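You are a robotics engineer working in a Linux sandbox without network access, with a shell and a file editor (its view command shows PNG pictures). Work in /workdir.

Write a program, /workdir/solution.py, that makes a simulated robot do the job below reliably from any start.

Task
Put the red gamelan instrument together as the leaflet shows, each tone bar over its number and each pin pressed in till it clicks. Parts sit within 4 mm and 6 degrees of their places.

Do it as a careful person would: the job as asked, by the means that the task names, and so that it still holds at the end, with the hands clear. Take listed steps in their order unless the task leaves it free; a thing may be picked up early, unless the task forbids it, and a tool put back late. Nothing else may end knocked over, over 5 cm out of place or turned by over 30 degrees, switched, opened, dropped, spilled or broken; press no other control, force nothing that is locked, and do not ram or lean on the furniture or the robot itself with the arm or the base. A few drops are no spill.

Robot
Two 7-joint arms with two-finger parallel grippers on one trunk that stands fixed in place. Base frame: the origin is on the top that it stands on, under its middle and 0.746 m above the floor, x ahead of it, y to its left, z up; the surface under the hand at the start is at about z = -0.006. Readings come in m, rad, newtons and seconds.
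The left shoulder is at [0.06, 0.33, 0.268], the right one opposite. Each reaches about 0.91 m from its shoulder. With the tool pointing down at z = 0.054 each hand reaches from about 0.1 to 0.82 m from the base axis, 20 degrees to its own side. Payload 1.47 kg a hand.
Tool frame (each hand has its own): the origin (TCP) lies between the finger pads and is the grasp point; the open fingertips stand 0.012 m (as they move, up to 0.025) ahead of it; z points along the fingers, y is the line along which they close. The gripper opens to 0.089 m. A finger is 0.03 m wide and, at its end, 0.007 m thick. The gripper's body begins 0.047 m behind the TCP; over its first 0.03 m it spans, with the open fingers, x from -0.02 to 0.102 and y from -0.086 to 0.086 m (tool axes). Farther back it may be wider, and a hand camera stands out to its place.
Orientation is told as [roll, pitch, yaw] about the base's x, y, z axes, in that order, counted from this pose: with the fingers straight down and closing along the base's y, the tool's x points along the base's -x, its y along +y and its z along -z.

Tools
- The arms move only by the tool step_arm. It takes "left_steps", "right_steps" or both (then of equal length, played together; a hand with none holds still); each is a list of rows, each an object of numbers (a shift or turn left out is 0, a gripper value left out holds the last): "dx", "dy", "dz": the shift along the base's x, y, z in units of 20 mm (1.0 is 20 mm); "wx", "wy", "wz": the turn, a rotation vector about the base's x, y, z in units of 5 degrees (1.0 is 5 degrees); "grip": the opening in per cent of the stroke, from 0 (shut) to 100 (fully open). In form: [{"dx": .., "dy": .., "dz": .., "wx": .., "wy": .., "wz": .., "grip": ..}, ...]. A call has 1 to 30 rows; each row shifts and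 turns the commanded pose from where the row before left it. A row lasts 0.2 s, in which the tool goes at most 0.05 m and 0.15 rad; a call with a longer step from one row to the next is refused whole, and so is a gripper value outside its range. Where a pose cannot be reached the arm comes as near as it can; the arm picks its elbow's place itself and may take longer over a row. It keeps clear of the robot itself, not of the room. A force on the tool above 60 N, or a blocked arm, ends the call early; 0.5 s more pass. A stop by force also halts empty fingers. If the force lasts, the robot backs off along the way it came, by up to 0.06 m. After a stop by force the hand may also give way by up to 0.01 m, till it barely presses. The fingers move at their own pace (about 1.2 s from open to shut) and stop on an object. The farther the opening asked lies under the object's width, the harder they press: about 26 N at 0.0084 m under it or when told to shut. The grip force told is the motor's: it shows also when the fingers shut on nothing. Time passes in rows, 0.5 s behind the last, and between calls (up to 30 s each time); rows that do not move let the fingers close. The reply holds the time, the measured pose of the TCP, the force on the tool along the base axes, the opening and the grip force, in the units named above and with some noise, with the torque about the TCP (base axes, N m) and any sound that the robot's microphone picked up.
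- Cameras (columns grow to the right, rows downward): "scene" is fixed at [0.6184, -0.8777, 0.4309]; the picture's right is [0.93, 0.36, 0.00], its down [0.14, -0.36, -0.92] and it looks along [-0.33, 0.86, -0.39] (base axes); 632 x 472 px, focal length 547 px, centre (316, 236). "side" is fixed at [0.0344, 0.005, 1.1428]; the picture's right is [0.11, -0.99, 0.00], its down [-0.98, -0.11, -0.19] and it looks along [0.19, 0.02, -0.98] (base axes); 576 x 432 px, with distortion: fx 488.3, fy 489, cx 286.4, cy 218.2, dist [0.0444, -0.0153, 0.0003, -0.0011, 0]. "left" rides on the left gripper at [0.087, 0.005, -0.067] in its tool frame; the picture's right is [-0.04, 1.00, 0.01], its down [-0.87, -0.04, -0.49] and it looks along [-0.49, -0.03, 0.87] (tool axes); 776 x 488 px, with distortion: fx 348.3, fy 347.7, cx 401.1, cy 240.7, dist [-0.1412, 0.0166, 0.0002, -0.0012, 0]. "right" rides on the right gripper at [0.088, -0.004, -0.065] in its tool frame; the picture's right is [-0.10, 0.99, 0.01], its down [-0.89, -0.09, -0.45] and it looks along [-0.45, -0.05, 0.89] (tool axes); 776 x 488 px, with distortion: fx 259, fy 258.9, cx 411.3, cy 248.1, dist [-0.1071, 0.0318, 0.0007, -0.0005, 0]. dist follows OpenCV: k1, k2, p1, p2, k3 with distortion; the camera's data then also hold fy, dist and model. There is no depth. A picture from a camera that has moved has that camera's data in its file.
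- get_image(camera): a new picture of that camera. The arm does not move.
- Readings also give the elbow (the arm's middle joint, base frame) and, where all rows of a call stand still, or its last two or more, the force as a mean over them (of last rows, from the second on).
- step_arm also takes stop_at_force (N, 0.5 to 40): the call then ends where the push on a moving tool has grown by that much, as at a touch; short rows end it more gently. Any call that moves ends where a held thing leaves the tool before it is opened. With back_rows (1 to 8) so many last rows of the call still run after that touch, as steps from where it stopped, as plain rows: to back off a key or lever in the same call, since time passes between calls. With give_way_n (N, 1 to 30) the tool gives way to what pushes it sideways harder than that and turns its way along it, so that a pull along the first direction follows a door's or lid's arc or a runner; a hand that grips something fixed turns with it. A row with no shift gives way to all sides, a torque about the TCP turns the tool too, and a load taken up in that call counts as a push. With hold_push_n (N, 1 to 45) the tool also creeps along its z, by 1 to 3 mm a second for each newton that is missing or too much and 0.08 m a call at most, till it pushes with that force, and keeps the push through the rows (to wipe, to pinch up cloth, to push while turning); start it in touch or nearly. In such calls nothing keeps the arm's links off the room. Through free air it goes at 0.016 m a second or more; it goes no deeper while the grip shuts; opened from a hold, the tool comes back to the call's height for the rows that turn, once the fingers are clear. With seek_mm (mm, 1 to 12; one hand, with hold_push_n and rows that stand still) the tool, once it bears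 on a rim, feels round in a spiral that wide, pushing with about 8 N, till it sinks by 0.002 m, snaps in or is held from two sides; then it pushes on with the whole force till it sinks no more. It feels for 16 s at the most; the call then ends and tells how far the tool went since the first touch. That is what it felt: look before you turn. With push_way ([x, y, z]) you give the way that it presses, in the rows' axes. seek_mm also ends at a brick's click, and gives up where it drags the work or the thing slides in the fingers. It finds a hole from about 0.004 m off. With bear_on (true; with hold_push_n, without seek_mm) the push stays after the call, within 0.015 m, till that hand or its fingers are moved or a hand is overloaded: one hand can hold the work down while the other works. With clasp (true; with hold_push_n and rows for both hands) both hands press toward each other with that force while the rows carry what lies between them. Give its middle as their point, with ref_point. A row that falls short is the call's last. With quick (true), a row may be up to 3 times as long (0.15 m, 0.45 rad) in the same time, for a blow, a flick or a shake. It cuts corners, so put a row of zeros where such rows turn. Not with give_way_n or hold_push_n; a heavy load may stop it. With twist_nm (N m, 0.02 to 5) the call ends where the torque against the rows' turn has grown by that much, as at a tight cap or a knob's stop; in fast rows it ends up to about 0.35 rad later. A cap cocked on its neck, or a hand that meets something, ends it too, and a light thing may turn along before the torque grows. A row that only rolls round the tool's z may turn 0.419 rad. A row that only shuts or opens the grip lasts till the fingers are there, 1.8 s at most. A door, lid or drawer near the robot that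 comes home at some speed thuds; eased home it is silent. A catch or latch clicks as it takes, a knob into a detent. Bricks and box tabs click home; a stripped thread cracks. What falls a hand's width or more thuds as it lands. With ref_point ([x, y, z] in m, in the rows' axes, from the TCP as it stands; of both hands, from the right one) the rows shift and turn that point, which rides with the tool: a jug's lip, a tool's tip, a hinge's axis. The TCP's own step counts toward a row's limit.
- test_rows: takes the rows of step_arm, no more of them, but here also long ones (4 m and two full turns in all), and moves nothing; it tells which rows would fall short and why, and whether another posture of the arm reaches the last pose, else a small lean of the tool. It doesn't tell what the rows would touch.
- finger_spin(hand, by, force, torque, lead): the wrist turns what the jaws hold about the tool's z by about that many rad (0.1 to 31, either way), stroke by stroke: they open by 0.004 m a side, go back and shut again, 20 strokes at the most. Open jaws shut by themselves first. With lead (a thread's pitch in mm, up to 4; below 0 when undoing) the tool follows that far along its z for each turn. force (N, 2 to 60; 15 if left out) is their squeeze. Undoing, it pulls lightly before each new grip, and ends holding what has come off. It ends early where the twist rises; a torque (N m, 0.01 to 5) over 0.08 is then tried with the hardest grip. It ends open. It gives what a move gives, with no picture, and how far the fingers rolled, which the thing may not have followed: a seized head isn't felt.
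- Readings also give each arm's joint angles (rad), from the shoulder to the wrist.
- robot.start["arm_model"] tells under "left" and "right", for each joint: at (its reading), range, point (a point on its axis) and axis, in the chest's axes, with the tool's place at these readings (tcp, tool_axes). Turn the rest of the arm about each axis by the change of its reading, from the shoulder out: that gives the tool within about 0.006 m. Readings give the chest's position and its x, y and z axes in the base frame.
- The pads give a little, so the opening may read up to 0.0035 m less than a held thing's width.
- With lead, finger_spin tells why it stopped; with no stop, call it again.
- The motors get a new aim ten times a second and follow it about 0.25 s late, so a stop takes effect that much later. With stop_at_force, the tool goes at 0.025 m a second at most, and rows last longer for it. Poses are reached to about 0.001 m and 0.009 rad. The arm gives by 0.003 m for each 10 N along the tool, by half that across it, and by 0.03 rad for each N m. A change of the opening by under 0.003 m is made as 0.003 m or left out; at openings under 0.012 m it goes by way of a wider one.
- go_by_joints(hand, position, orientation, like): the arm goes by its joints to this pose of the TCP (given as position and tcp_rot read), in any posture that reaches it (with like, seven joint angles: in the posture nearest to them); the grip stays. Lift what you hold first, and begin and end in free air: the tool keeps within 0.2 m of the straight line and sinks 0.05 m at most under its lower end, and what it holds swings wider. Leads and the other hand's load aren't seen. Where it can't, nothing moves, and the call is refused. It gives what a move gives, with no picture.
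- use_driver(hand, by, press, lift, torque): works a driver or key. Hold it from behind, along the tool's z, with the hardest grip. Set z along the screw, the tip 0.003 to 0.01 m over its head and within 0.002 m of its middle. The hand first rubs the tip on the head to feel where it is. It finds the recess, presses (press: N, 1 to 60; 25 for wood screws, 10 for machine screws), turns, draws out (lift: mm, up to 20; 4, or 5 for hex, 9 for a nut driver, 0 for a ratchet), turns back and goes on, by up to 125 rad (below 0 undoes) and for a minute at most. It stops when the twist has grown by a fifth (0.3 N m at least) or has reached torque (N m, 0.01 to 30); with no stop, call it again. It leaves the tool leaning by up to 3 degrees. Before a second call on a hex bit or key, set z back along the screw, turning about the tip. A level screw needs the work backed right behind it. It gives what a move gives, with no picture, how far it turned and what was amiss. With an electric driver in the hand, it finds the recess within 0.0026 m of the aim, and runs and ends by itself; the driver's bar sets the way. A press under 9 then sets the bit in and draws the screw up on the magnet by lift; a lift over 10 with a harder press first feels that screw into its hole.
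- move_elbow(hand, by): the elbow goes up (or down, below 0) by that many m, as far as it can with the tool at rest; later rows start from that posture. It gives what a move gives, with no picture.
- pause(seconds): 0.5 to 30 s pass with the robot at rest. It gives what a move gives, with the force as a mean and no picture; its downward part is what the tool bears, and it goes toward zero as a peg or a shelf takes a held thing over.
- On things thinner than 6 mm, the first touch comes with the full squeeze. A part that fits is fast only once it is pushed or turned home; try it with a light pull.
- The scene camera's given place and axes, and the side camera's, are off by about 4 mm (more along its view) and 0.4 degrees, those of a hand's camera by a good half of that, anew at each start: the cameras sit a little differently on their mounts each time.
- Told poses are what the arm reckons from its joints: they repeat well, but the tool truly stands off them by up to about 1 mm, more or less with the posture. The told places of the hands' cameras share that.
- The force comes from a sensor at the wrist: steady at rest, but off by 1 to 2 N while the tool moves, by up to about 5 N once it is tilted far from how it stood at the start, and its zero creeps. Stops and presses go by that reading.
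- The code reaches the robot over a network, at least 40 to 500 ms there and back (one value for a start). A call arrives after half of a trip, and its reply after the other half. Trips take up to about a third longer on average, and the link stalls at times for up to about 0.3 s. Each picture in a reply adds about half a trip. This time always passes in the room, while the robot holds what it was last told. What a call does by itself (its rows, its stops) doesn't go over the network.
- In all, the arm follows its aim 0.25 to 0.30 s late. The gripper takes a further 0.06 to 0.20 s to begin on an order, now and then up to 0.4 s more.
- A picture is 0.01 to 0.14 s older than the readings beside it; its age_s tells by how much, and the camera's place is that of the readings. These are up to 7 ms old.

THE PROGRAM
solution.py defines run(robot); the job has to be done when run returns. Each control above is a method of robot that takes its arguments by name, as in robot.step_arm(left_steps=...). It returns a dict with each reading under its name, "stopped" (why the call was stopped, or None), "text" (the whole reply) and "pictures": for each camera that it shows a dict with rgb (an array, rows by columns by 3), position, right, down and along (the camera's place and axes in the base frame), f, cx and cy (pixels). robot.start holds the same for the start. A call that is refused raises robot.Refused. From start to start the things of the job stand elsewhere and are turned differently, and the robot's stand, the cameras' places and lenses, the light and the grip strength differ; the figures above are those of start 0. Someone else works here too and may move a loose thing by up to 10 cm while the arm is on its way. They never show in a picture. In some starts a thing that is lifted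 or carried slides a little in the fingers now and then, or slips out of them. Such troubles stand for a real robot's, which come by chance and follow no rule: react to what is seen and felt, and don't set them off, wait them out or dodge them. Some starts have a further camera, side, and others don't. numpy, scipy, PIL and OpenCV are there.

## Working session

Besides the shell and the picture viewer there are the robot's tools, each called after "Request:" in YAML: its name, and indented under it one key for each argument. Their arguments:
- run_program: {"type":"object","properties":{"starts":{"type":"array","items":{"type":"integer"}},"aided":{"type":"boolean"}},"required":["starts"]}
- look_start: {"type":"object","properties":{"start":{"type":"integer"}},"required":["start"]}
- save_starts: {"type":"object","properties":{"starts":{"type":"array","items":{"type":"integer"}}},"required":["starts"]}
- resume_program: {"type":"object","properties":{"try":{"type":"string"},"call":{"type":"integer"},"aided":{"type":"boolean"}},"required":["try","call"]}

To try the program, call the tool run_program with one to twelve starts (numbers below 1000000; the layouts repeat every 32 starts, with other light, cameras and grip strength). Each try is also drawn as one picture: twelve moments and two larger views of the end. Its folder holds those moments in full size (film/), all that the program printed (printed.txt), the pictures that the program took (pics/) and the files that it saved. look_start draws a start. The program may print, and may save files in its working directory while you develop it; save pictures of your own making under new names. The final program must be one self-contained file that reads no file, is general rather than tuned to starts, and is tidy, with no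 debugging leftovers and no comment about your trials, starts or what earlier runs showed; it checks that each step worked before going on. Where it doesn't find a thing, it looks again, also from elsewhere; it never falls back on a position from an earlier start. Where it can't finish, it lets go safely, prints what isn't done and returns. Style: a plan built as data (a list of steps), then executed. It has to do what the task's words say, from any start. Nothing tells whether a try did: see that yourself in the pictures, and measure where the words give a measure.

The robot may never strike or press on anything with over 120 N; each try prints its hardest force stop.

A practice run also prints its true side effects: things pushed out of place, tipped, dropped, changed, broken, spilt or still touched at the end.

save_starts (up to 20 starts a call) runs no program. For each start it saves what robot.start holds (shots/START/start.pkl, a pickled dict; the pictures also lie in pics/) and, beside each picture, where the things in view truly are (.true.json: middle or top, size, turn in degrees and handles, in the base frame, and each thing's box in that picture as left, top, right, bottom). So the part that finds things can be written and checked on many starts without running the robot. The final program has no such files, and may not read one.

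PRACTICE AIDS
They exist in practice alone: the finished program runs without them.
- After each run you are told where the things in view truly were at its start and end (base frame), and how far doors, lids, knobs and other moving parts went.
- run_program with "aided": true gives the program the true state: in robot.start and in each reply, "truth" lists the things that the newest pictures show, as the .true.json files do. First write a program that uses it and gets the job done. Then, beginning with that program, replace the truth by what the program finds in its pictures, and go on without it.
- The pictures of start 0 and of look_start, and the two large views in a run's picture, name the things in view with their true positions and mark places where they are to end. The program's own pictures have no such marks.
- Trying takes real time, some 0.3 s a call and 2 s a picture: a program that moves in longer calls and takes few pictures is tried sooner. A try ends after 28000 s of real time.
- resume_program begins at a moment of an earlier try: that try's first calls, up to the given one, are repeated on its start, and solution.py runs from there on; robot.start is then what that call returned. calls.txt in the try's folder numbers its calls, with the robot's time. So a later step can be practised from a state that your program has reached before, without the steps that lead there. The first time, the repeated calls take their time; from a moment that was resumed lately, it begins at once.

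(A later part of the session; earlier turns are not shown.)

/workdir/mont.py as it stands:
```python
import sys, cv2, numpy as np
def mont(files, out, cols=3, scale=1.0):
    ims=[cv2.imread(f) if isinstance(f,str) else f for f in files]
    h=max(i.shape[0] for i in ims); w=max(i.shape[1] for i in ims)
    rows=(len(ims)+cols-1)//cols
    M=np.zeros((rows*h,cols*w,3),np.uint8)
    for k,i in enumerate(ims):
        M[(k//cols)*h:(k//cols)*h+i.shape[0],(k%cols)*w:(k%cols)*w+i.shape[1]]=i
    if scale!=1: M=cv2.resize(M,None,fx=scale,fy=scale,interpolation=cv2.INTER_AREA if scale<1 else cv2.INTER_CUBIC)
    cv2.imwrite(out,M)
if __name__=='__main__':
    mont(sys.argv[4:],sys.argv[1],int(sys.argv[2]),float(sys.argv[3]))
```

View /workdir/v/a.png

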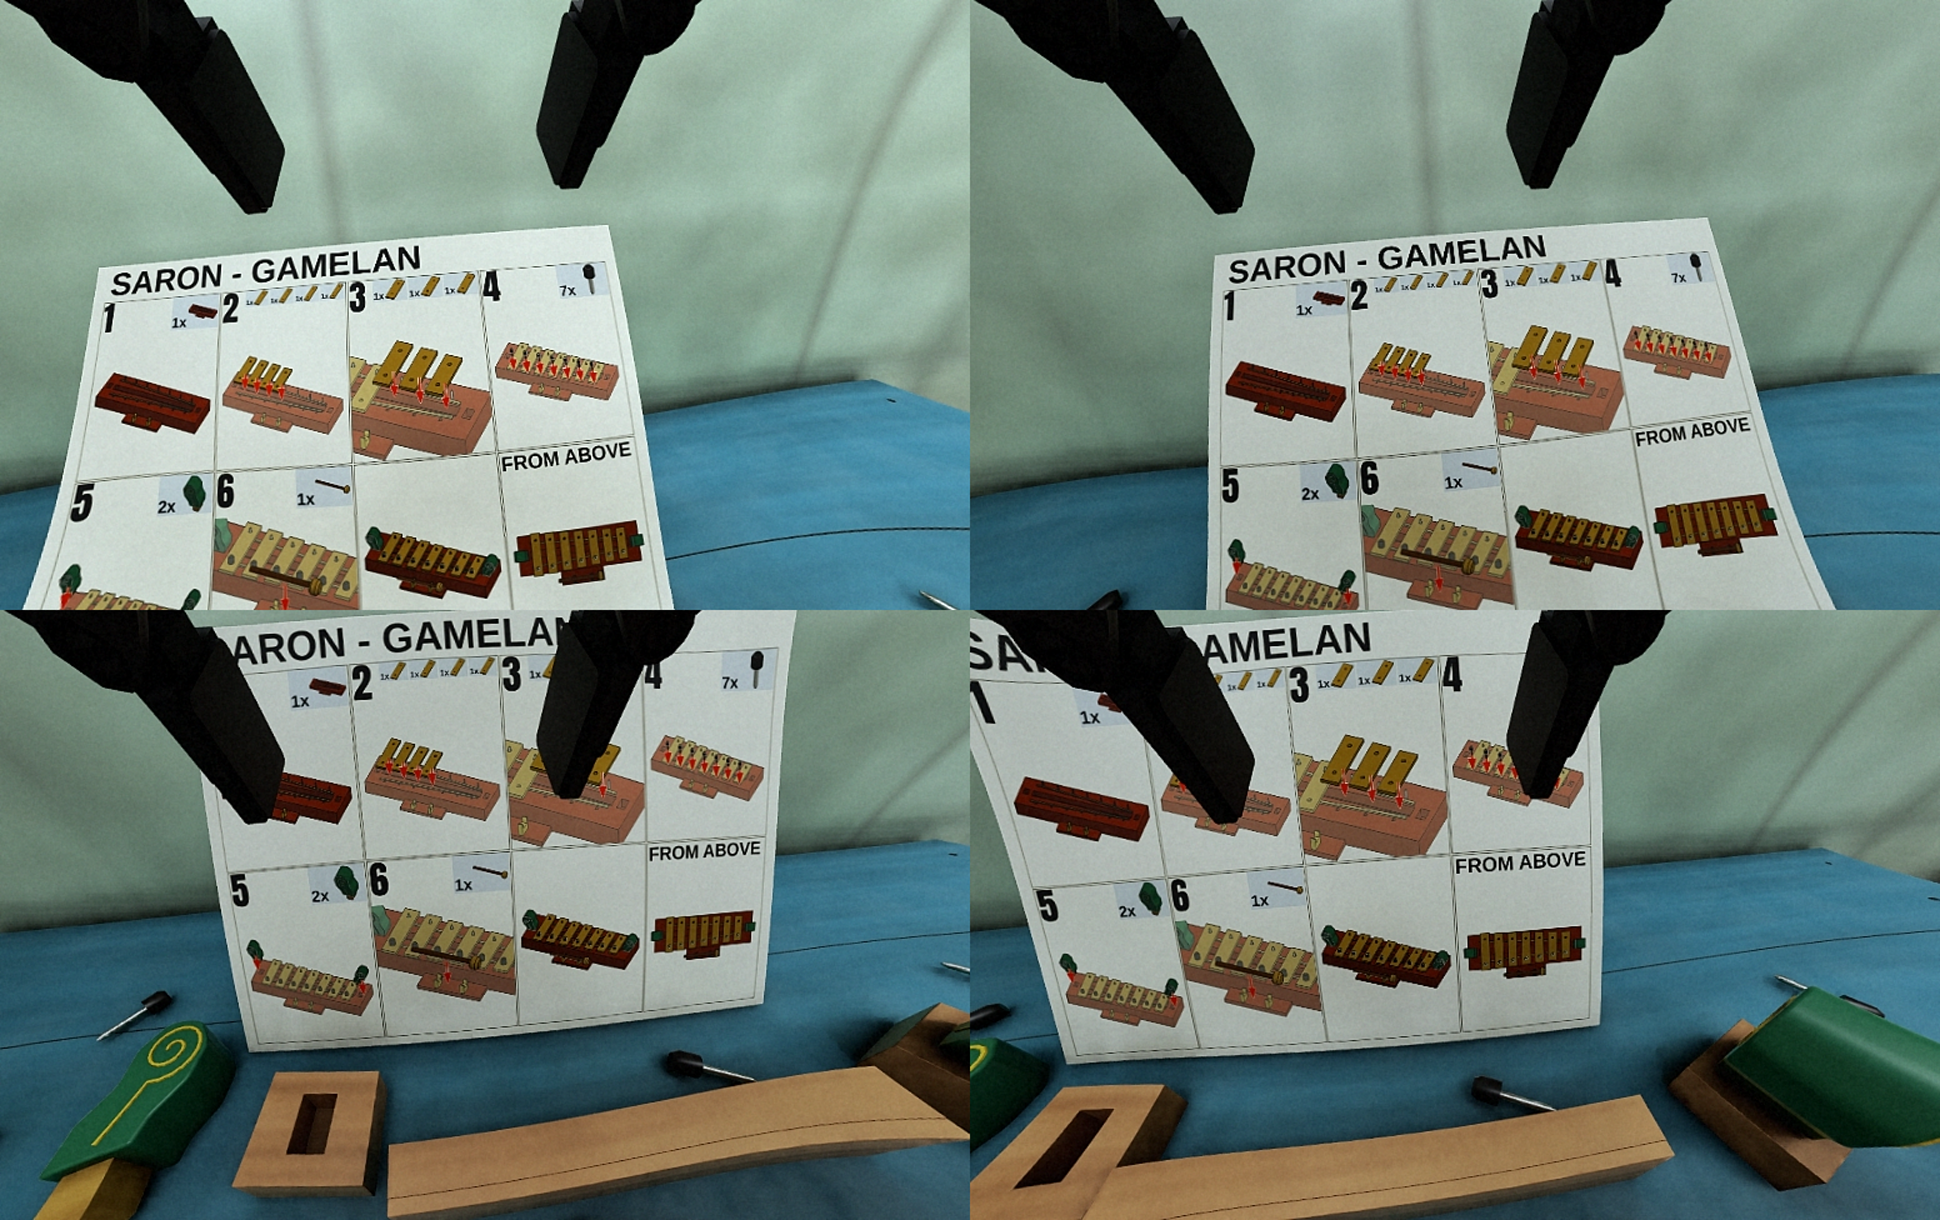

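View /workdir/v/b.png

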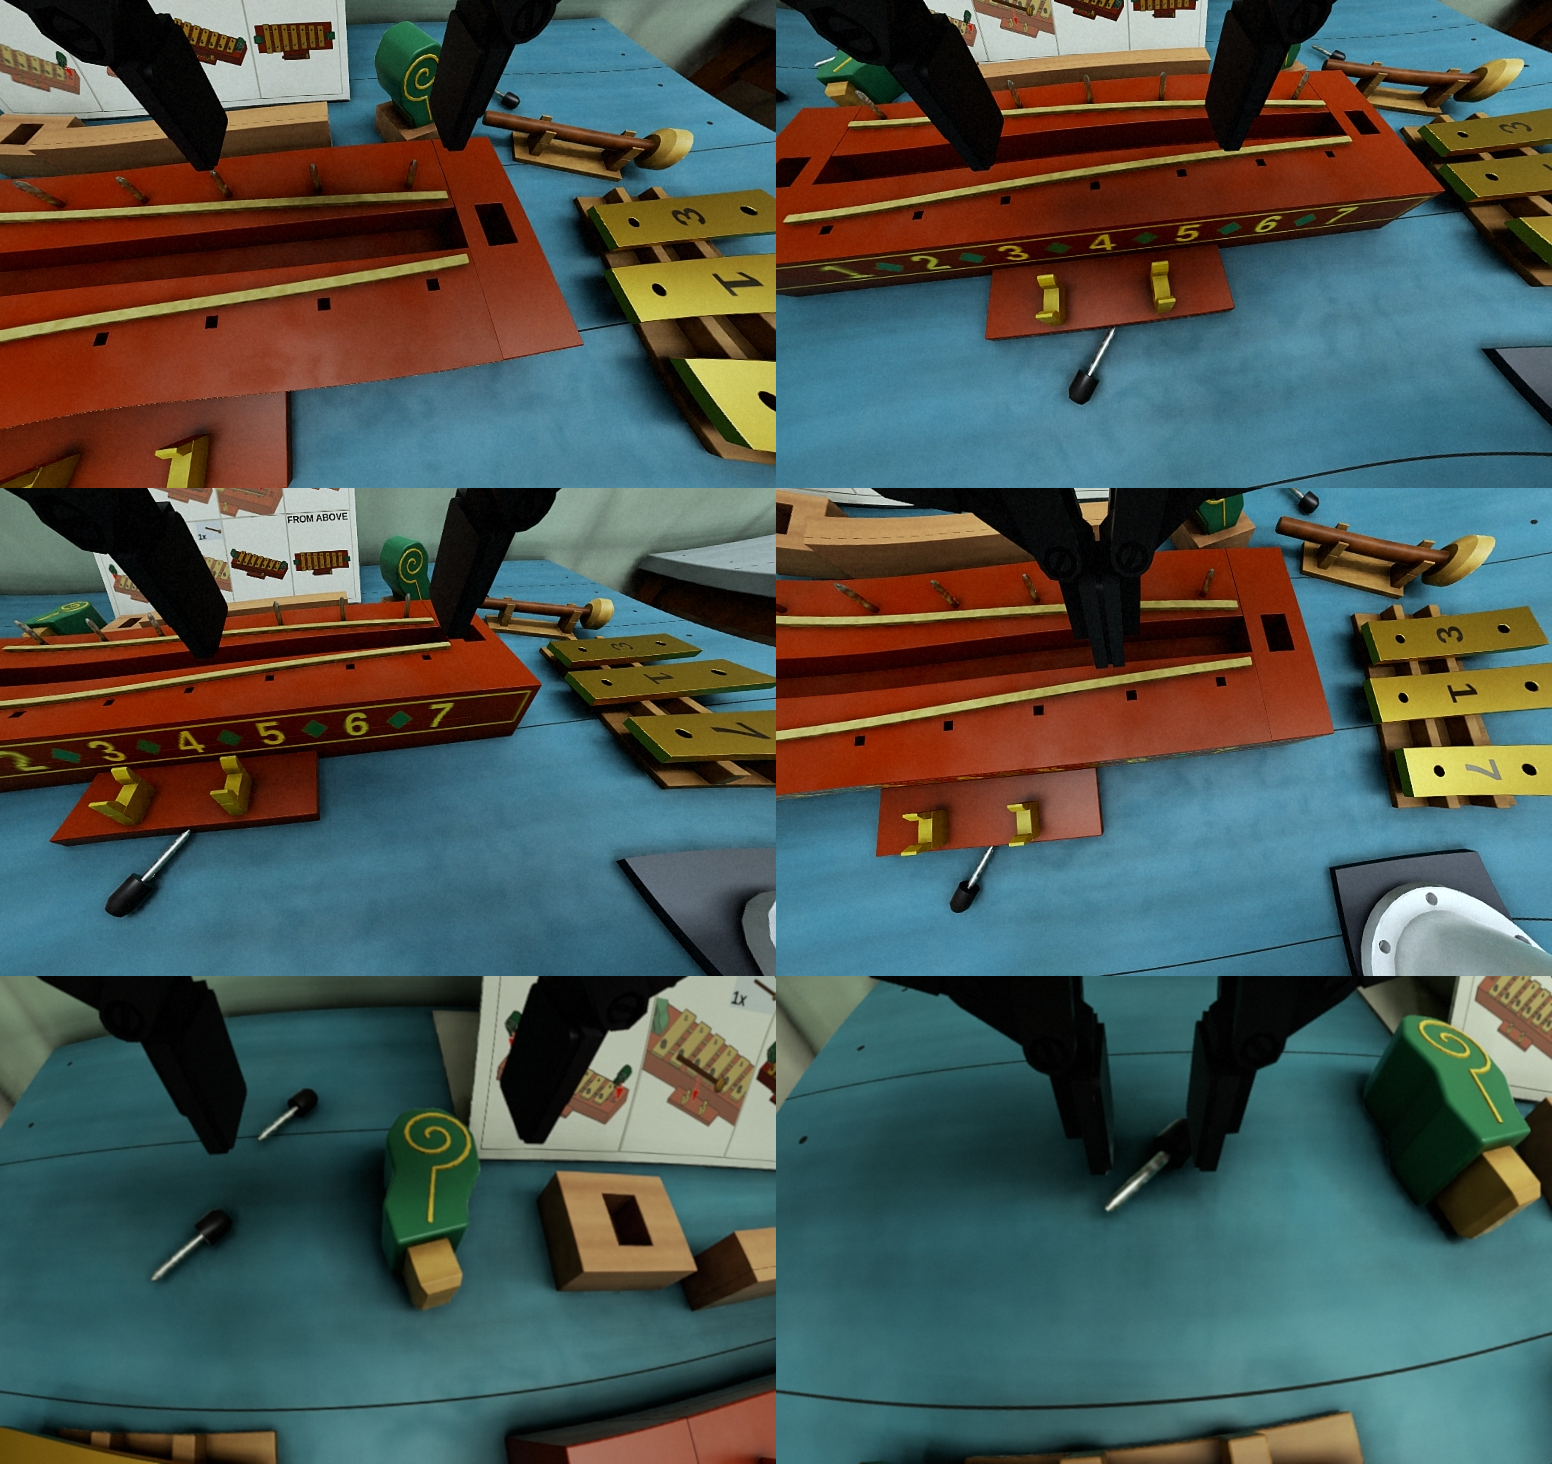

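```bash
cd /workdir; cat > tru.py <<'E'
import json,glob,pickle
def truth(s):
    return json.load(open(f'/workdir/shots/{s}/pics/000_scene.true.json'))['things']
def start(s): return pickle.load(open(f'/workdir/shots/{s}/start.pkl','rb'))
E
python3 - <<'E'
from tru import *
import numpy as np
for s in range(32):
    T=truth(s); tr=T[0]
    sc=[t for t in T if t['name']=='end scroll']; m=[t for t in T if 'mallet' in t['name']][0]
    P=[t for t in T if t['name']=='bar pin']; B=[t for t in T if t['name']=='tone bar']
    print(s,'tr',tr['centre'][:2],tr['size'][0],tr['yaw'],tr['foot_top_z'][0],'| sc',[(*t['centre'][:2],t['yaw'],t['tilt'],round(t['foot_top_z'][1]-t['foot_top_z'][0],3)) for t in sc],'| m',*m['centre'][:2],m['yaw'],m['tilt'],round(m['foot_top_z'][0]-tr['foot_top_z'][0],3))
    print('     P',[(*t['centre'][:2],t['tilt']) for t in P],'B',set(b['tilt'] for b in B),'x',min(b['centre'][0] for b in B),max(b['centre'][0] for b in B),'y',min(b['centre'][1] for b in B),max(b['centre'][1] for b in B), 'z',sorted(set(round(b['foot_top_z'][0]-tr['foot_top_z'][0],3) for b in B)))
E
```

```text
0 tr [0.297, 0.015] 0.519 -89.0 -0.006 | sc [(0.512, 0.3, -77.0, 90, 0.042), (0.474, -0.193, 112.0, 0, 0.1)] | m 0.437 -0.363 -108.0 0 0.012
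     P [(0.595, 0.387, 90), (0.168, 0.026, 90), (0.498, 0.433, 90), (0.5, -0.058, 90), (0.416, 0.051, 90)] B {0} x 0.152 0.375 y -0.412 0.445 z [0.018, 0.021]
1 tr [0.292, 0.181] 0.469 -92.0 -0.006 | sc [(0.496, 0.338, -114.0, 0, 0.09), (0.592, -0.174, 73.0, 90, 0.039)] | m 0.505 -0.192 -88.0 0 0.011
     P [(0.438, 0.487, 90), (0.45, 0.124, 90), (0.586, 0.443, 90), (0.492, 0.506, 90), (0.549, 0.041, 90)] B {0} x 0.099 0.389 y -0.262 0.533 z [0.019]
2 tr [0.288, -0.2] 0.489 -90.0 -0.006 | sc [(0.537, 0.119, -29.0, 90, 0.04), (0.578, -0.488, -79.0, 90, 0.04)] | m 0.45 -0.589 -98.0 0 0.011
     P [(0.505, -0.161, 90), (0.503, -0.226, 90), (0.515, -0.069, 90), (0.416, -0.076, 90), (0.458, -0.34, 90)] B {0} x 0.142 0.367 y -0.591 0.205 z [0.019, 0.02]
3 tr [0.28, 0.21] 0.494 -79.0 -0.007 | sc [(0.442, 0.43, -101.0, 0, 0.095), (0.625, -0.094, -33.0, 90, 0.041)] | m 0.447 -0.213 -90.0 0 0.012
     P [(0.517, 0.197, 90), (0.511, 0.441, 90), (0.641, 0.497, 90), (0.429, 0.293, 90), (0.542, -0.056, 90)] B {0} x 0.217 0.44 y -0.227 0.621 z [0.019, 0.02]
4 tr [0.31, 0.05] 0.499 -88.0 -0.002 | sc [(0.458, 0.238, -90.0, 0, 0.096), (0.683, -0.296, -156.0, 90, 0.041)] | m 0.497 -0.321 -91.0 0 0.012
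     P [(0.548, 0.345, 90), (0.522, 0.193, 90), (0.482, -0.085, 90), (0.439, 0.041, 90), (0.559, -0.226, 90)] B {0} x 0.202 0.413 y -0.377 0.483 z [0.02]
5 tr [0.306, 0.183] 0.481 -96.0 -0.002 | sc [(0.588, 0.495, 179.0, 90, 0.04), (0.149, 0.078, -163.0, 90, 0.04)] | m 0.351 -0.203 -75.0 0 0.011
     P [(0.439, 0.225, 90), (0.511, 0.026, 90), (0.543, 0.274, 90), (0.463, 0.018, 90), (0.446, 0.276, 90)] B {0} x 0.111 0.442 y -0.207 0.555 z [0.021]
6 tr [0.261, 0.168] 0.454 -84.0 -0.007 | sc [(0.538, 0.457, 23.0, 90, 0.037), (0.622, -0.227, 85.0, 90, 0.037)] | m 0.454 -0.173 -85.0 0 0.011
     P [(0.51, 0.091, 90), (0.409, 0.172, 90), (0.515, -0.026, 90), (0.526, -0.175, 90), (0.409, 0.307, 90)] B {0} x 0.201 0.394 y -0.228 0.552 z [0.021, 0.022]
7 tr [0.272, -0.006] 0.5 -89.0 -0.006 | sc [(0.567, 0.284, -14.0, 90, 0.041), (0.549, -0.297, -82.0, 90, 0.041)] | m 0.411 -0.366 -92.0 0 0.012
     P [(0.513, -0.125, 90), (0.51, -0.015, 90), (0.504, 0.057, 90), (0.422, -0.049, 90), (0.541, 0.018, 90)] B {0} x 0.176 0.44 y -0.396 0.446 z [0.02]
8 tr [0.329, 0.078] 0.462 -91.0 -0.002 | sc [(0.565, 0.45, 172.0, 90, 0.038), (0.603, -0.226, 56.0, 90, 0.038)] | m 0.432 -0.347 -87.0 0 0.011
     P [(0.522, 0.11, 90), (0.559, 0.278, 90), (0.606, 0.343, 90), (0.54, 0.021, 90), (0.135, -0.049, 90)] B {0} x 0.208 0.455 y -0.343 0.433 z [0.02]
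9 tr [0.324, -0.058] 0.512 -94.0 -0.008 | sc [(0.503, 0.157, -75.0, 0, 0.098), (0.166, -0.243, 74.0, 90, 0.042)] | m 0.532 -0.471 96.0 4 -0.011
     P [(0.447, -0.142, 90), (0.537, -0.246, 90), (0.542, -0.339, 90), (0.537, -0.133, 90), (0.523, -0.21, 90)] B {0} x 0.208 0.39 y -0.46 0.339 z [0.021]
10 tr [0.313, 0.007] 0.514 -83.0 -0.002 | sc [(0.558, 0.318, 174.0, 90, 0.042), (0.501, -0.199, 101.0, 0, 0.099)] | m 0.463 -0.471 3.0 4 -0.012
     P [(0.513, -0.032, 30), (0.116, 0.003, 90), (0.539, -0.06, 90), (0.558, -0.105, 90), (0.549, 0.062, 90)] B {0} x 0.19 0.414 y -0.397 0.421 z [0.019, 0.02]
11 tr [0.333, 0.17] 0.477 -94.0 -0.006 | sc [(0.551, 0.596, 173.0, 90, 0.039), (0.63, -0.09, -62.0, 90, 0.039)] | m 0.449 -0.215 -74.0 0 0.011
     P [(0.187, 0.291, 90), (0.539, 0.438, 90), (0.453, 0.073, 90), (0.505, 0.289, 90), (0.551, 0.07, 90)] B {0} x 0.222 0.427 y -0.201 0.544 z [0.02]
12 tr [0.269, 0.181] 0.456 -87.0 -0.001 | sc [(0.573, 0.498, -35.0, 90, 0.037), (0.567, -0.118, 114.0, 90, 0.037)] | m 0.119 -0.115 -75.0 4 -0.01
     P [(0.485, 0.362, 90), (0.494, 0.145, 90), (0.397, 0.05, 90), (0.396, 0.163, 90), (0.348, 0.472, 90)] B {0} x 0.148 0.397 y -0.209 0.586 z [0.019, 0.021]
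13 tr [0.287, -0.201] 0.483 -95.0 -0.007 | sc [(0.59, 0.114, 107.0, 90, 0.04), (0.44, -0.416, 96.0, 0, 0.093)] | m 0.514 -0.565 -95.0 0 0.011
     P [(0.497, -0.283, 90), (0.378, 0.07, 90), (0.416, -0.134, 90), (0.089, -0.227, 90), (0.44, -0.025, 90)] B {0} x 0.142 0.451 y -0.635 0.192 z [0.02, 0.021]
14 tr [0.335, -0.172] 0.46 -85.0 -0.003 | sc [(0.46, 0.002, -84.0, 0, 0.089), (0.671, -0.515, 167.0, 90, 0.037)] | m 0.561 -0.558 -113.0 0 0.01
     P [(0.184, -0.08, 90), (0.504, 0.092, 90), (0.554, -0.139, 90), (0.537, -0.081, 90), (0.566, -0.206, 90)] B {0} x 0.085 0.441 y -0.64 0.174 z [0.019, 0.02, 0.021]
15 tr [0.288, 0.119] 0.476 -89.0 -0.004 | sc [(0.494, 0.36, -83.0, 60, 0.092), (0.612, -0.178, 57.0, 90, 0.039)] | m 0.509 -0.189 -85.0 0 0.011
     P [(0.446, 0.587, 90), (0.514, 0.233, 90), (0.464, 0.493, 90), (0.541, 0.029, 90), (0.356, 0.408, 90)] B {0} x 0.159 0.424 y -0.239 0.555 z [0.019, 0.02]
16 tr [0.293, -0.16] 0.486 -85.0 -0.004 | sc [(0.444, 0.054, -130.0, 0, 0.093), (0.599, -0.497, 13.0, 90, 0.04)] | m 0.427 -0.53 -86.0 0 0.011
     P [(0.544, 0.225, 90), (0.514, -0.25, 90), (0.429, -0.218, 90), (0.518, -0.165, 90), (0.124, -0.101, 90)] B {0} x 0.209 0.447 y -0.551 0.266 z [0.021]
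17 tr [0.316, -0.177] 0.486 -84.0 -0.009 | sc [(0.573, 0.13, 165.0, 90, 0.039), (0.172, -0.286, -168.0, 90, 0.039)] | m 0.499 -0.506 -79.0 0 0.011
     P [(0.533, -0.114, 90), (0.475, -0.09, 3), (0.437, -0.115, 90), (0.534, -0.149, 90), (0.421, -0.44, 90)] B {0} x 0.225 0.422 y -0.594 0.286 z [0.019, 0.02]
18 tr [0.252, 0.122] 0.497 -86.0 -0.002 | sc [(0.354, 0.523, -168.0, 90, 0.04), (0.573, -0.226, -148.0, 90, 0.04)] | m 0.489 -0.207 -85.0 0 0.011
     P [(0.394, 0.02, 90), (0.383, 0.213, 90), (0.102, 0.127, 90), (0.441, 0.446, 90), (0.483, 0.065, 90)] B {0} x 0.034 0.362 y -0.255 0.527 z [0.02]
19 tr [0.241, -0.234] 0.457 -92.0 -0.009 | sc [(0.533, 0.05, -24.0, 90, 0.037), (0.396, -0.436, 110.0, 0, 0.088)] | m 0.465 -0.632 -85.0 4 -0.01
     P [(0.369, -0.125, 90), (0.444, 0.193, 90), (0.448, -0.185, 90), (0.078, -0.184, 90), (0.316, -0.509, 90)] B {0} x -0.017 0.308 y -0.628 0.213 z [0.019, 0.021]
20 tr [0.265, 0.001] 0.486 -76.0 -0.001 | sc [(0.53, 0.226, -13.0, 90, 0.04), (0.537, -0.17, 102.0, 0, 0.093)] | m 0.544 -0.376 -77.0 0 0.011
     P [(0.557, -0.019, 90), (0.549, 0.367, 90), (0.555, 0.035, 90), (0.55, -0.111, 90), (0.422, 0.172, 90)] B {0} x 0.17 0.454 y -0.378 0.405 z [0.021]
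21 tr [0.286, 0.048] 0.478 -93.0 -0.006 | sc [(0.464, 0.295, -127.0, 90, 0.039), (0.533, -0.26, -17.0, 90, 0.039)] | m 0.445 -0.368 -90.0 0 0.011
     P [(0.518, 0.074, 90), (0.503, -0.118, 90), (0.588, 0.379, 90), (0.495, -0.059, 90), (0.128, 0.116, 90)] B {0} x 0.196 0.415 y -0.398 0.507 z [0.018, 0.02]
22 tr [0.252, 0.108] 0.473 -85.0 -0.002 | sc [(0.382, 0.389, 172.0, 90, 0.038), (0.016, -0.133, -101.0, 90, 0.038)] | m 0.392 -0.364 2.0 4 -0.011
     P [(0.383, 0.069, 90), (0.466, 0.231, 90), (0.478, 0.061, 90), (0.57, -0.118, 90), (0.471, 0.133, 90)] B {0} x 0.143 0.365 y -0.287 0.504 z [0.018, 0.021]
23 tr [0.313, 0.136] 0.457 -89.0 -0.006 | sc [(0.55, 0.36, 154.0, 90, 0.037), (0.475, -0.044, 76.0, 0, 0.087)] | m 0.577 -0.215 69.0 4 -0.01
     P [(0.546, 0.225, 90), (0.456, 0.422, 90), (0.465, 0.012, 90), (0.532, 0.16, 90), (0.445, -0.136, 90)] B {0} x 0.155 0.468 y -0.235 0.584 z [0.02]
24 tr [0.307, 0.194] 0.46 -86.0 -0.005 | sc [(0.503, 0.593, 17.0, 90, 0.037), (0.594, -0.126, -113.0, 90, 0.037)] | m 0.469 -0.149 -104.0 0 0.01
     P [(0.507, 0.146, 90), (0.539, 0.164, 90), (0.159, 0.31, 90), (0.637, -0.009, 90), (0.523, 0.204, 90)] B {0} x 0.193 0.417 y -0.175 0.604 z [0.02, 0.021]
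25 tr [0.272, -0.108] 0.455 -97.0 -0.006 | sc [(0.483, 0.072, -115.0, 0, 0.087), (0.568, -0.449, -100.0, 90, 0.037)] | m 0.397 -0.526 -99.0 0 0.011
     P [(0.506, 0.016, 90), (0.432, -0.266, 90), (0.531, 0.24, 90), (0.228, 0.177, 90), (0.405, -0.193, 90)] B {0} x 0.135 0.437 y -0.507 0.302 z [0.019, 0.02]
26 tr [0.304, 0.175] 0.459 -93.0 -0.005 | sc [(0.595, 0.413, 37.0, 108, 0.076), (0.6, -0.096, 172.0, 90, 0.038)] | m 0.356 -0.297 9.0 4 -0.01
     P [(0.463, 0.309, 90), (0.528, 0.505, 90), (0.556, 0.171, 90), (0.612, 0.465, 90), (0.438, 0.112, 90)] B {0} x 0.157 0.378 y -0.17 0.6 z [0.019, 0.021]
27 tr [0.271, -0.192] 0.474 -97.0 -0.01 | sc [(0.433, -0.036, -110.0, 0, 0.091), (0.565, -0.511, -143.0, 90, 0.039)] | m 0.383 -0.558 -134.0 0 0.011
     P [(0.533, -0.115, 90), (0.526, -0.262, 90), (0.529, -0.199, 90), (0.449, 0.123, 90), (0.518, 0.031, 90)] B {0} x 0.076 0.4 y -0.588 0.265 z [0.021, 0.022]
28 tr [0.315, 0.194] 0.49 -85.0 -0.009 | sc [(0.631, 0.499, -89.0, 90, 0.04), (0.682, -0.115, -30.0, 90, 0.04)] | m 0.551 -0.261 -174.0 4 -0.011
     P [(0.519, 0.332, 90), (0.535, 0.087, 90), (0.528, 0.242, 90), (0.664, -0.071, 90), (0.451, 0.202, 90)] B {0} x 0.121 0.396 y -0.19 0.59 z [0.019, 0.02]
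29 tr [0.289, 0.02] 0.5 -87.0 -0.002 | sc [(0.025, 0.219, 119.0, 90, 0.041), (0.463, -0.175, 99.0, 0, 0.095)] | m 0.597 -0.277 -155.0 4 -0.011
     P [(0.558, 0.302, 90), (0.498, -0.083, 90), (0.529, -0.187, 90), (0.462, -0.111, 90), (0.424, 0.013, 90)] B {0} x 0.231 0.437 y -0.412 0.395 z [0.019, 0.022]
30 tr [0.331, -0.114] 0.468 -87.0 -0.006 | sc [(0.48, 0.087, -102.0, 0, 0.089), (0.517, -0.311, 66.0, 0, 0.089)] | m 0.435 -0.53 -88.0 0 0.011
     P [(0.491, 0.274, 90), (0.458, -0.139, 90), (0.179, 0.052, 90), (0.531, 0.2, 90), (0.555, -0.035, 90)] B {0} x 0.156 0.362 y -0.522 0.225 z [0.018, 0.022]
31 tr [0.311, 0.205] 0.465 -96.0 0.0 | sc [(0.509, 0.452, -125.0, 90, 0.038), (0.591, -0.107, 75.0, 90, 0.038)] | m 0.362 -0.165 -90.0 0 0.01
     P [(0.606, 0.552, 90), (0.523, 0.336, 90), (0.479, -0.105, 90), (0.146, 0.114, 90), (0.515, 0.118, 90)] B {0} x 0.126 0.395 y -0.218 0.595 z [0.021]
```

```bash
cd /workdir; python3 - <<'E'
import cv2
from mont import mont
mont([cv2.rotate(cv2.imread(f'shots/{s}/pics/000_{c}.png'),cv2.ROTATE_180) for s,c in [(9,'right'),(10,'right'),(10,'left'),(15,'left'),(15,'right'),(17,'left'),(26,'left'),(28,'right'),(29,'right'),(22,'left'),(20,'right'),(23,'right')]],'v/a.png',3,0.85)
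mont([f'shots/{s}/pics/000_scene.png' for s in (5,9,12,15,17,18,19,22,26,28,29,30)],'v/b.png',4,0.78)
E
```

```text
(no output)
```

View /workdir/v/a.png

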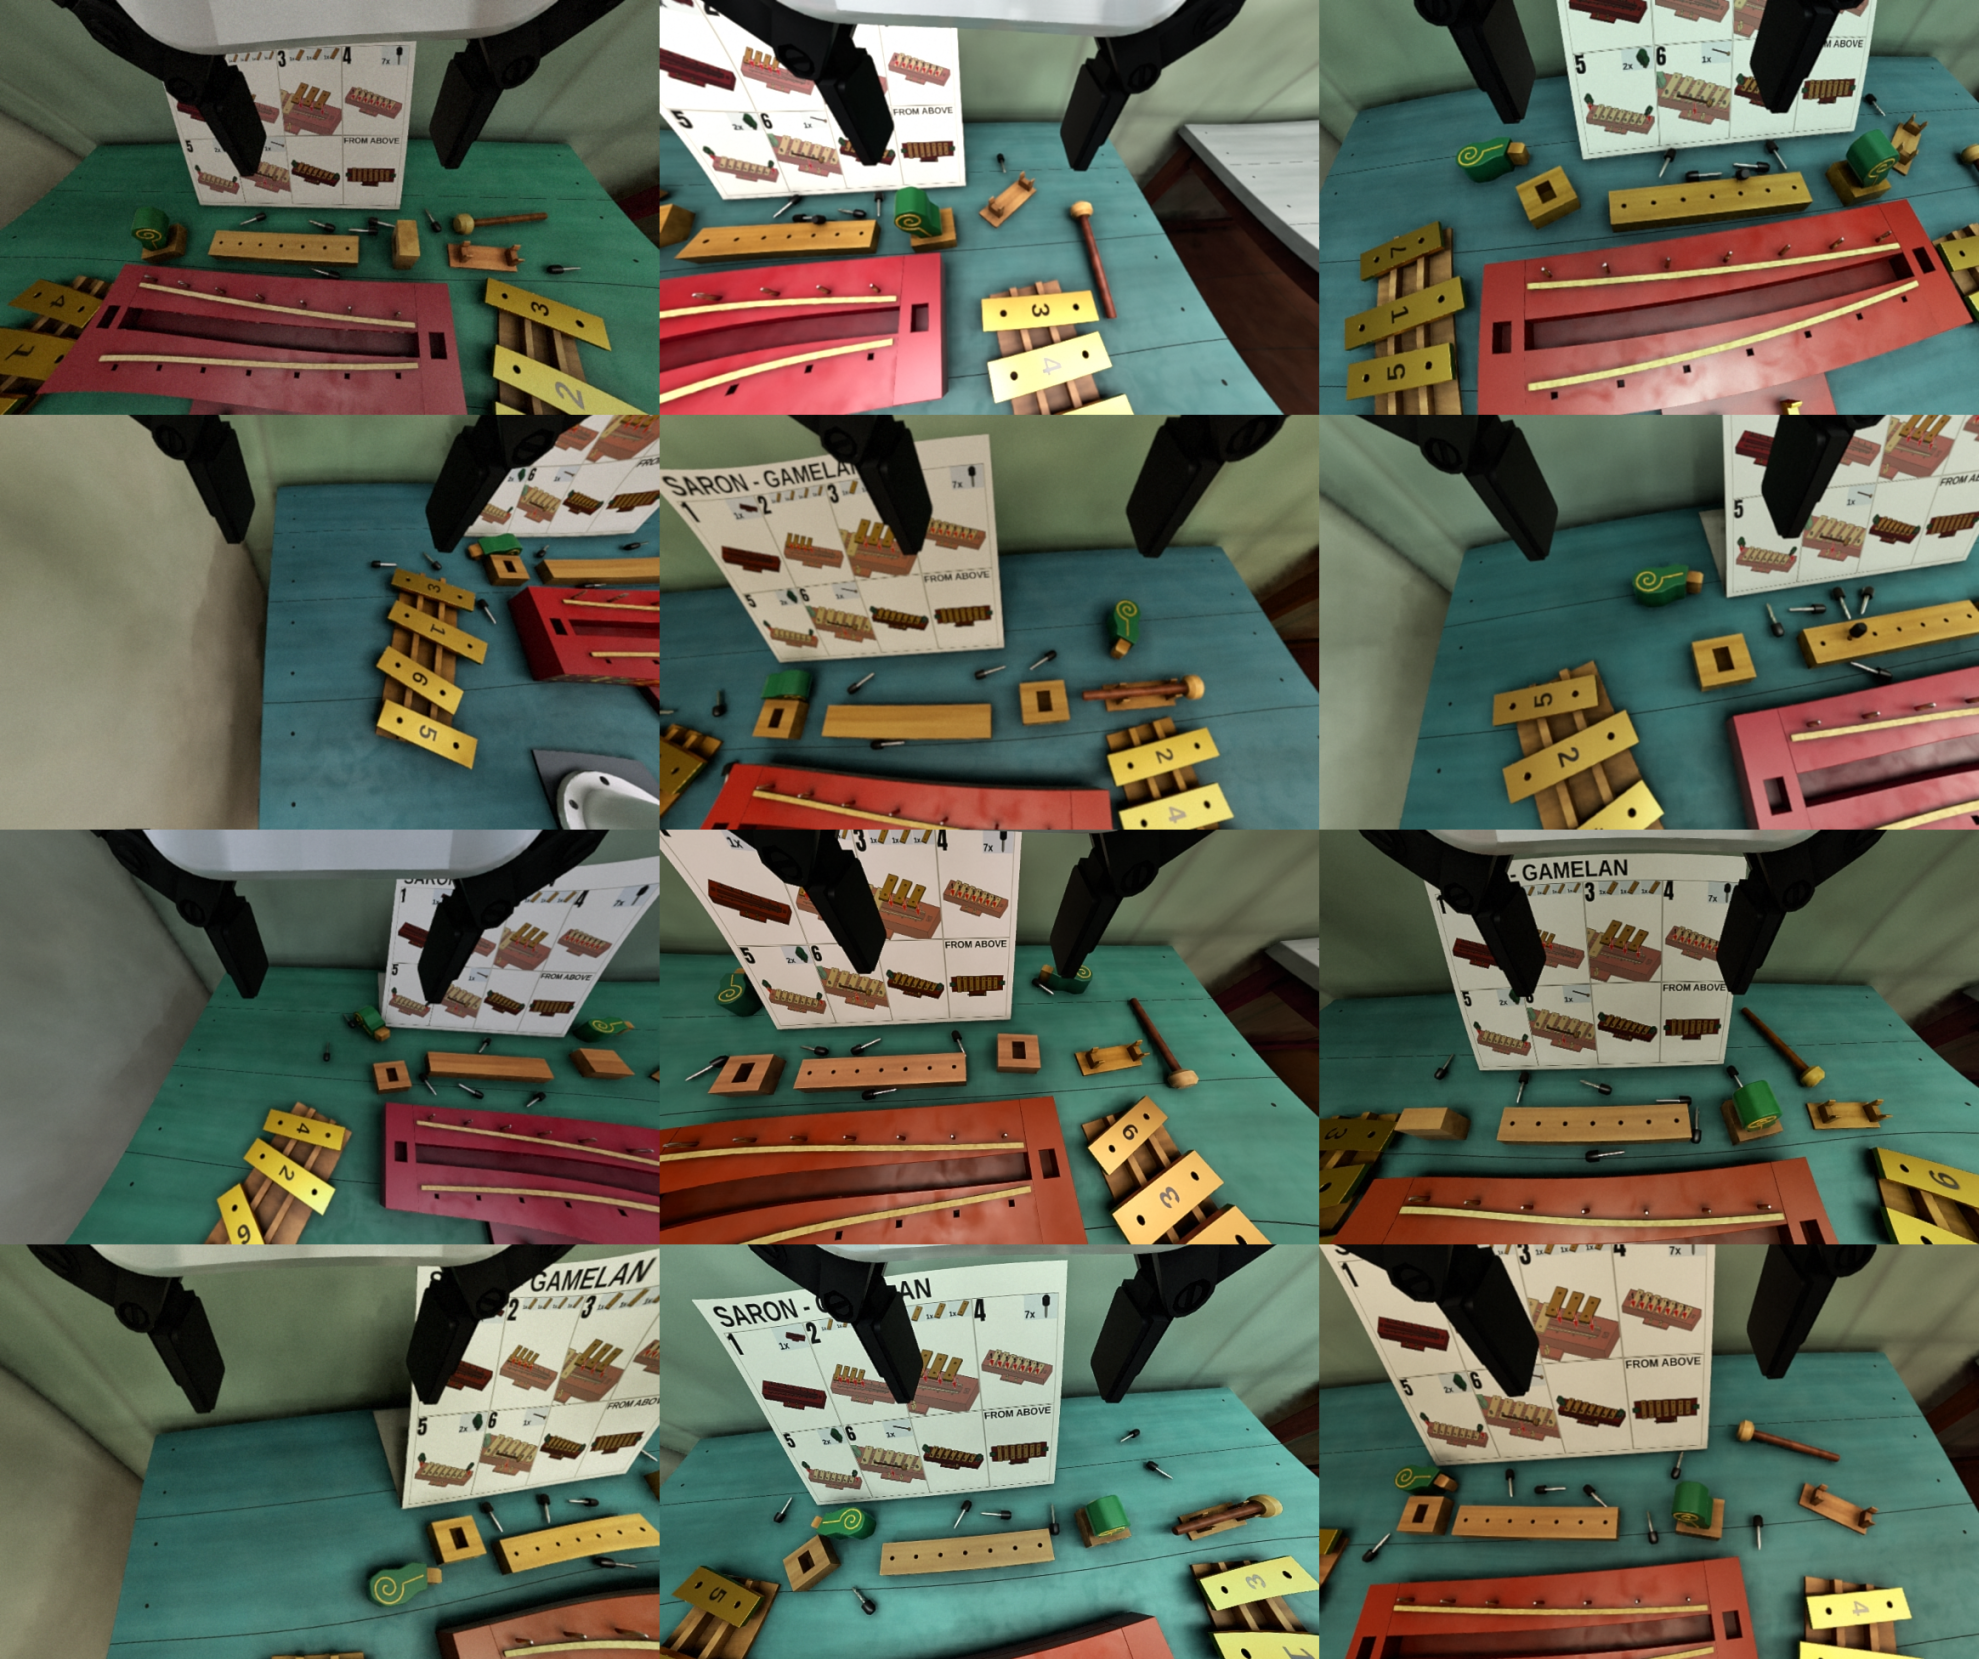

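View /workdir/v/b.png

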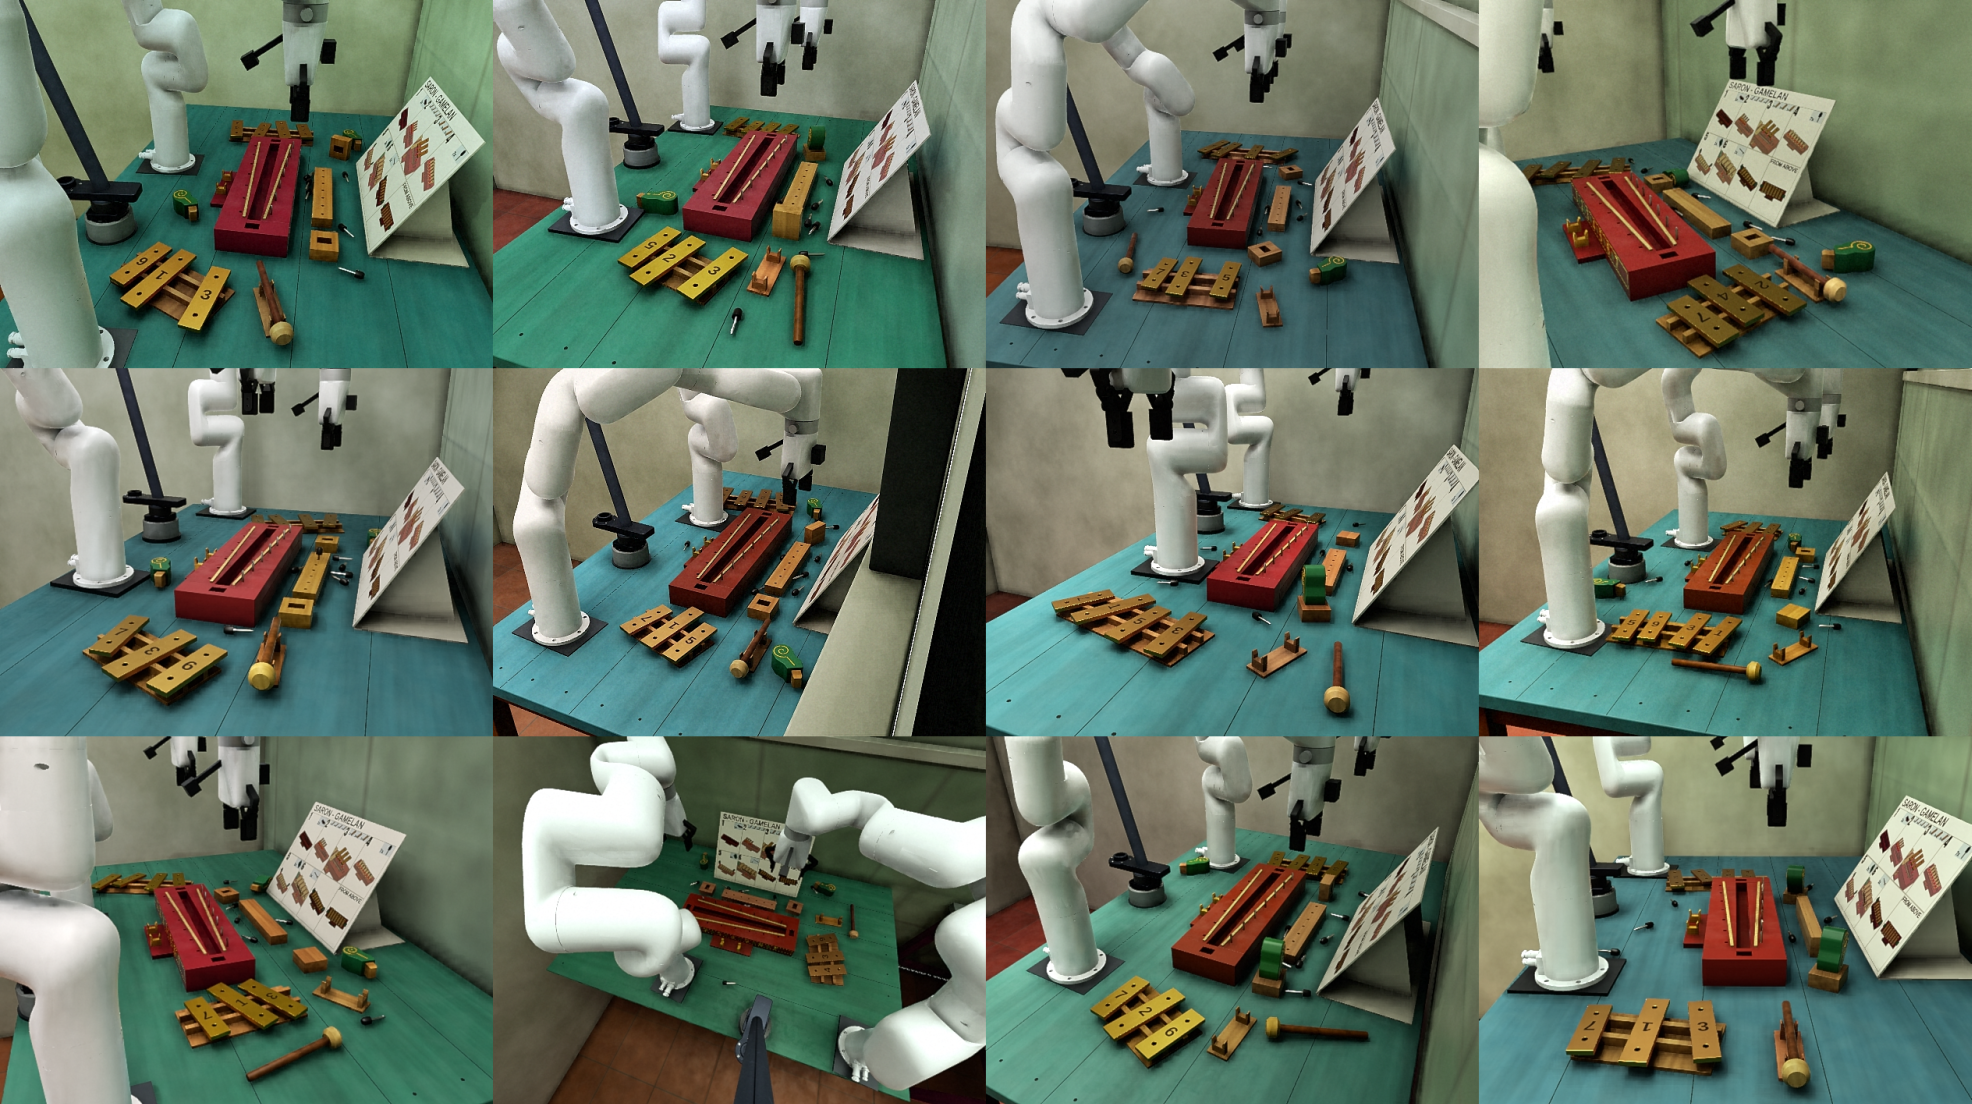

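Request:
look_start:
  start: 19

```text
time: 0.0
left_position: [0.3758, 0.1083, 0.3449]
left_tcp_rot: [0.0, 0.0, 0.002]
left_contact_force: [0.0, 0.0, 0.0]
left_moment: [0.0, 0.0, 0.0]
left_gripper_width: 0.0888
left_gripper_force: 0.0
left_joint angles: [0.883, -0.319, -0.225, 2.021, -0.07, 1.433, -2.463]
left_elbow: [0.0411, 0.3709, 0.5621]
right_position: [0.2068, -0.7025, 0.3379]
right_tcp_rot: [0.0, 0.0, 0.0]
right_contact_force: [0.0, 0.0, 0.0]
right_moment: [0.0, 0.0, 0.0]
right_gripper_width: 0.0888
right_gripper_force: 0.0
right_joint angles: [-1.157, -0.265, -0.033, 2.002, -0.009, 1.407, 1.953]
right_elbow: [0.048, -0.3069, 0.565]
chest position: [-0.0001, 0.0, 0.268]
chest axes: [[1.0, 0.0005, 0.0], [-0.0005, 1.0, 0.0], [0.0, 0.0, 1.0]]
pictures: runs/004_start19/pics/000_scene.png, runs/004_start19/pics/000_right.png, runs/004_start19/pics/000_left.png, runs/004_start19/pics/000_side.png
```

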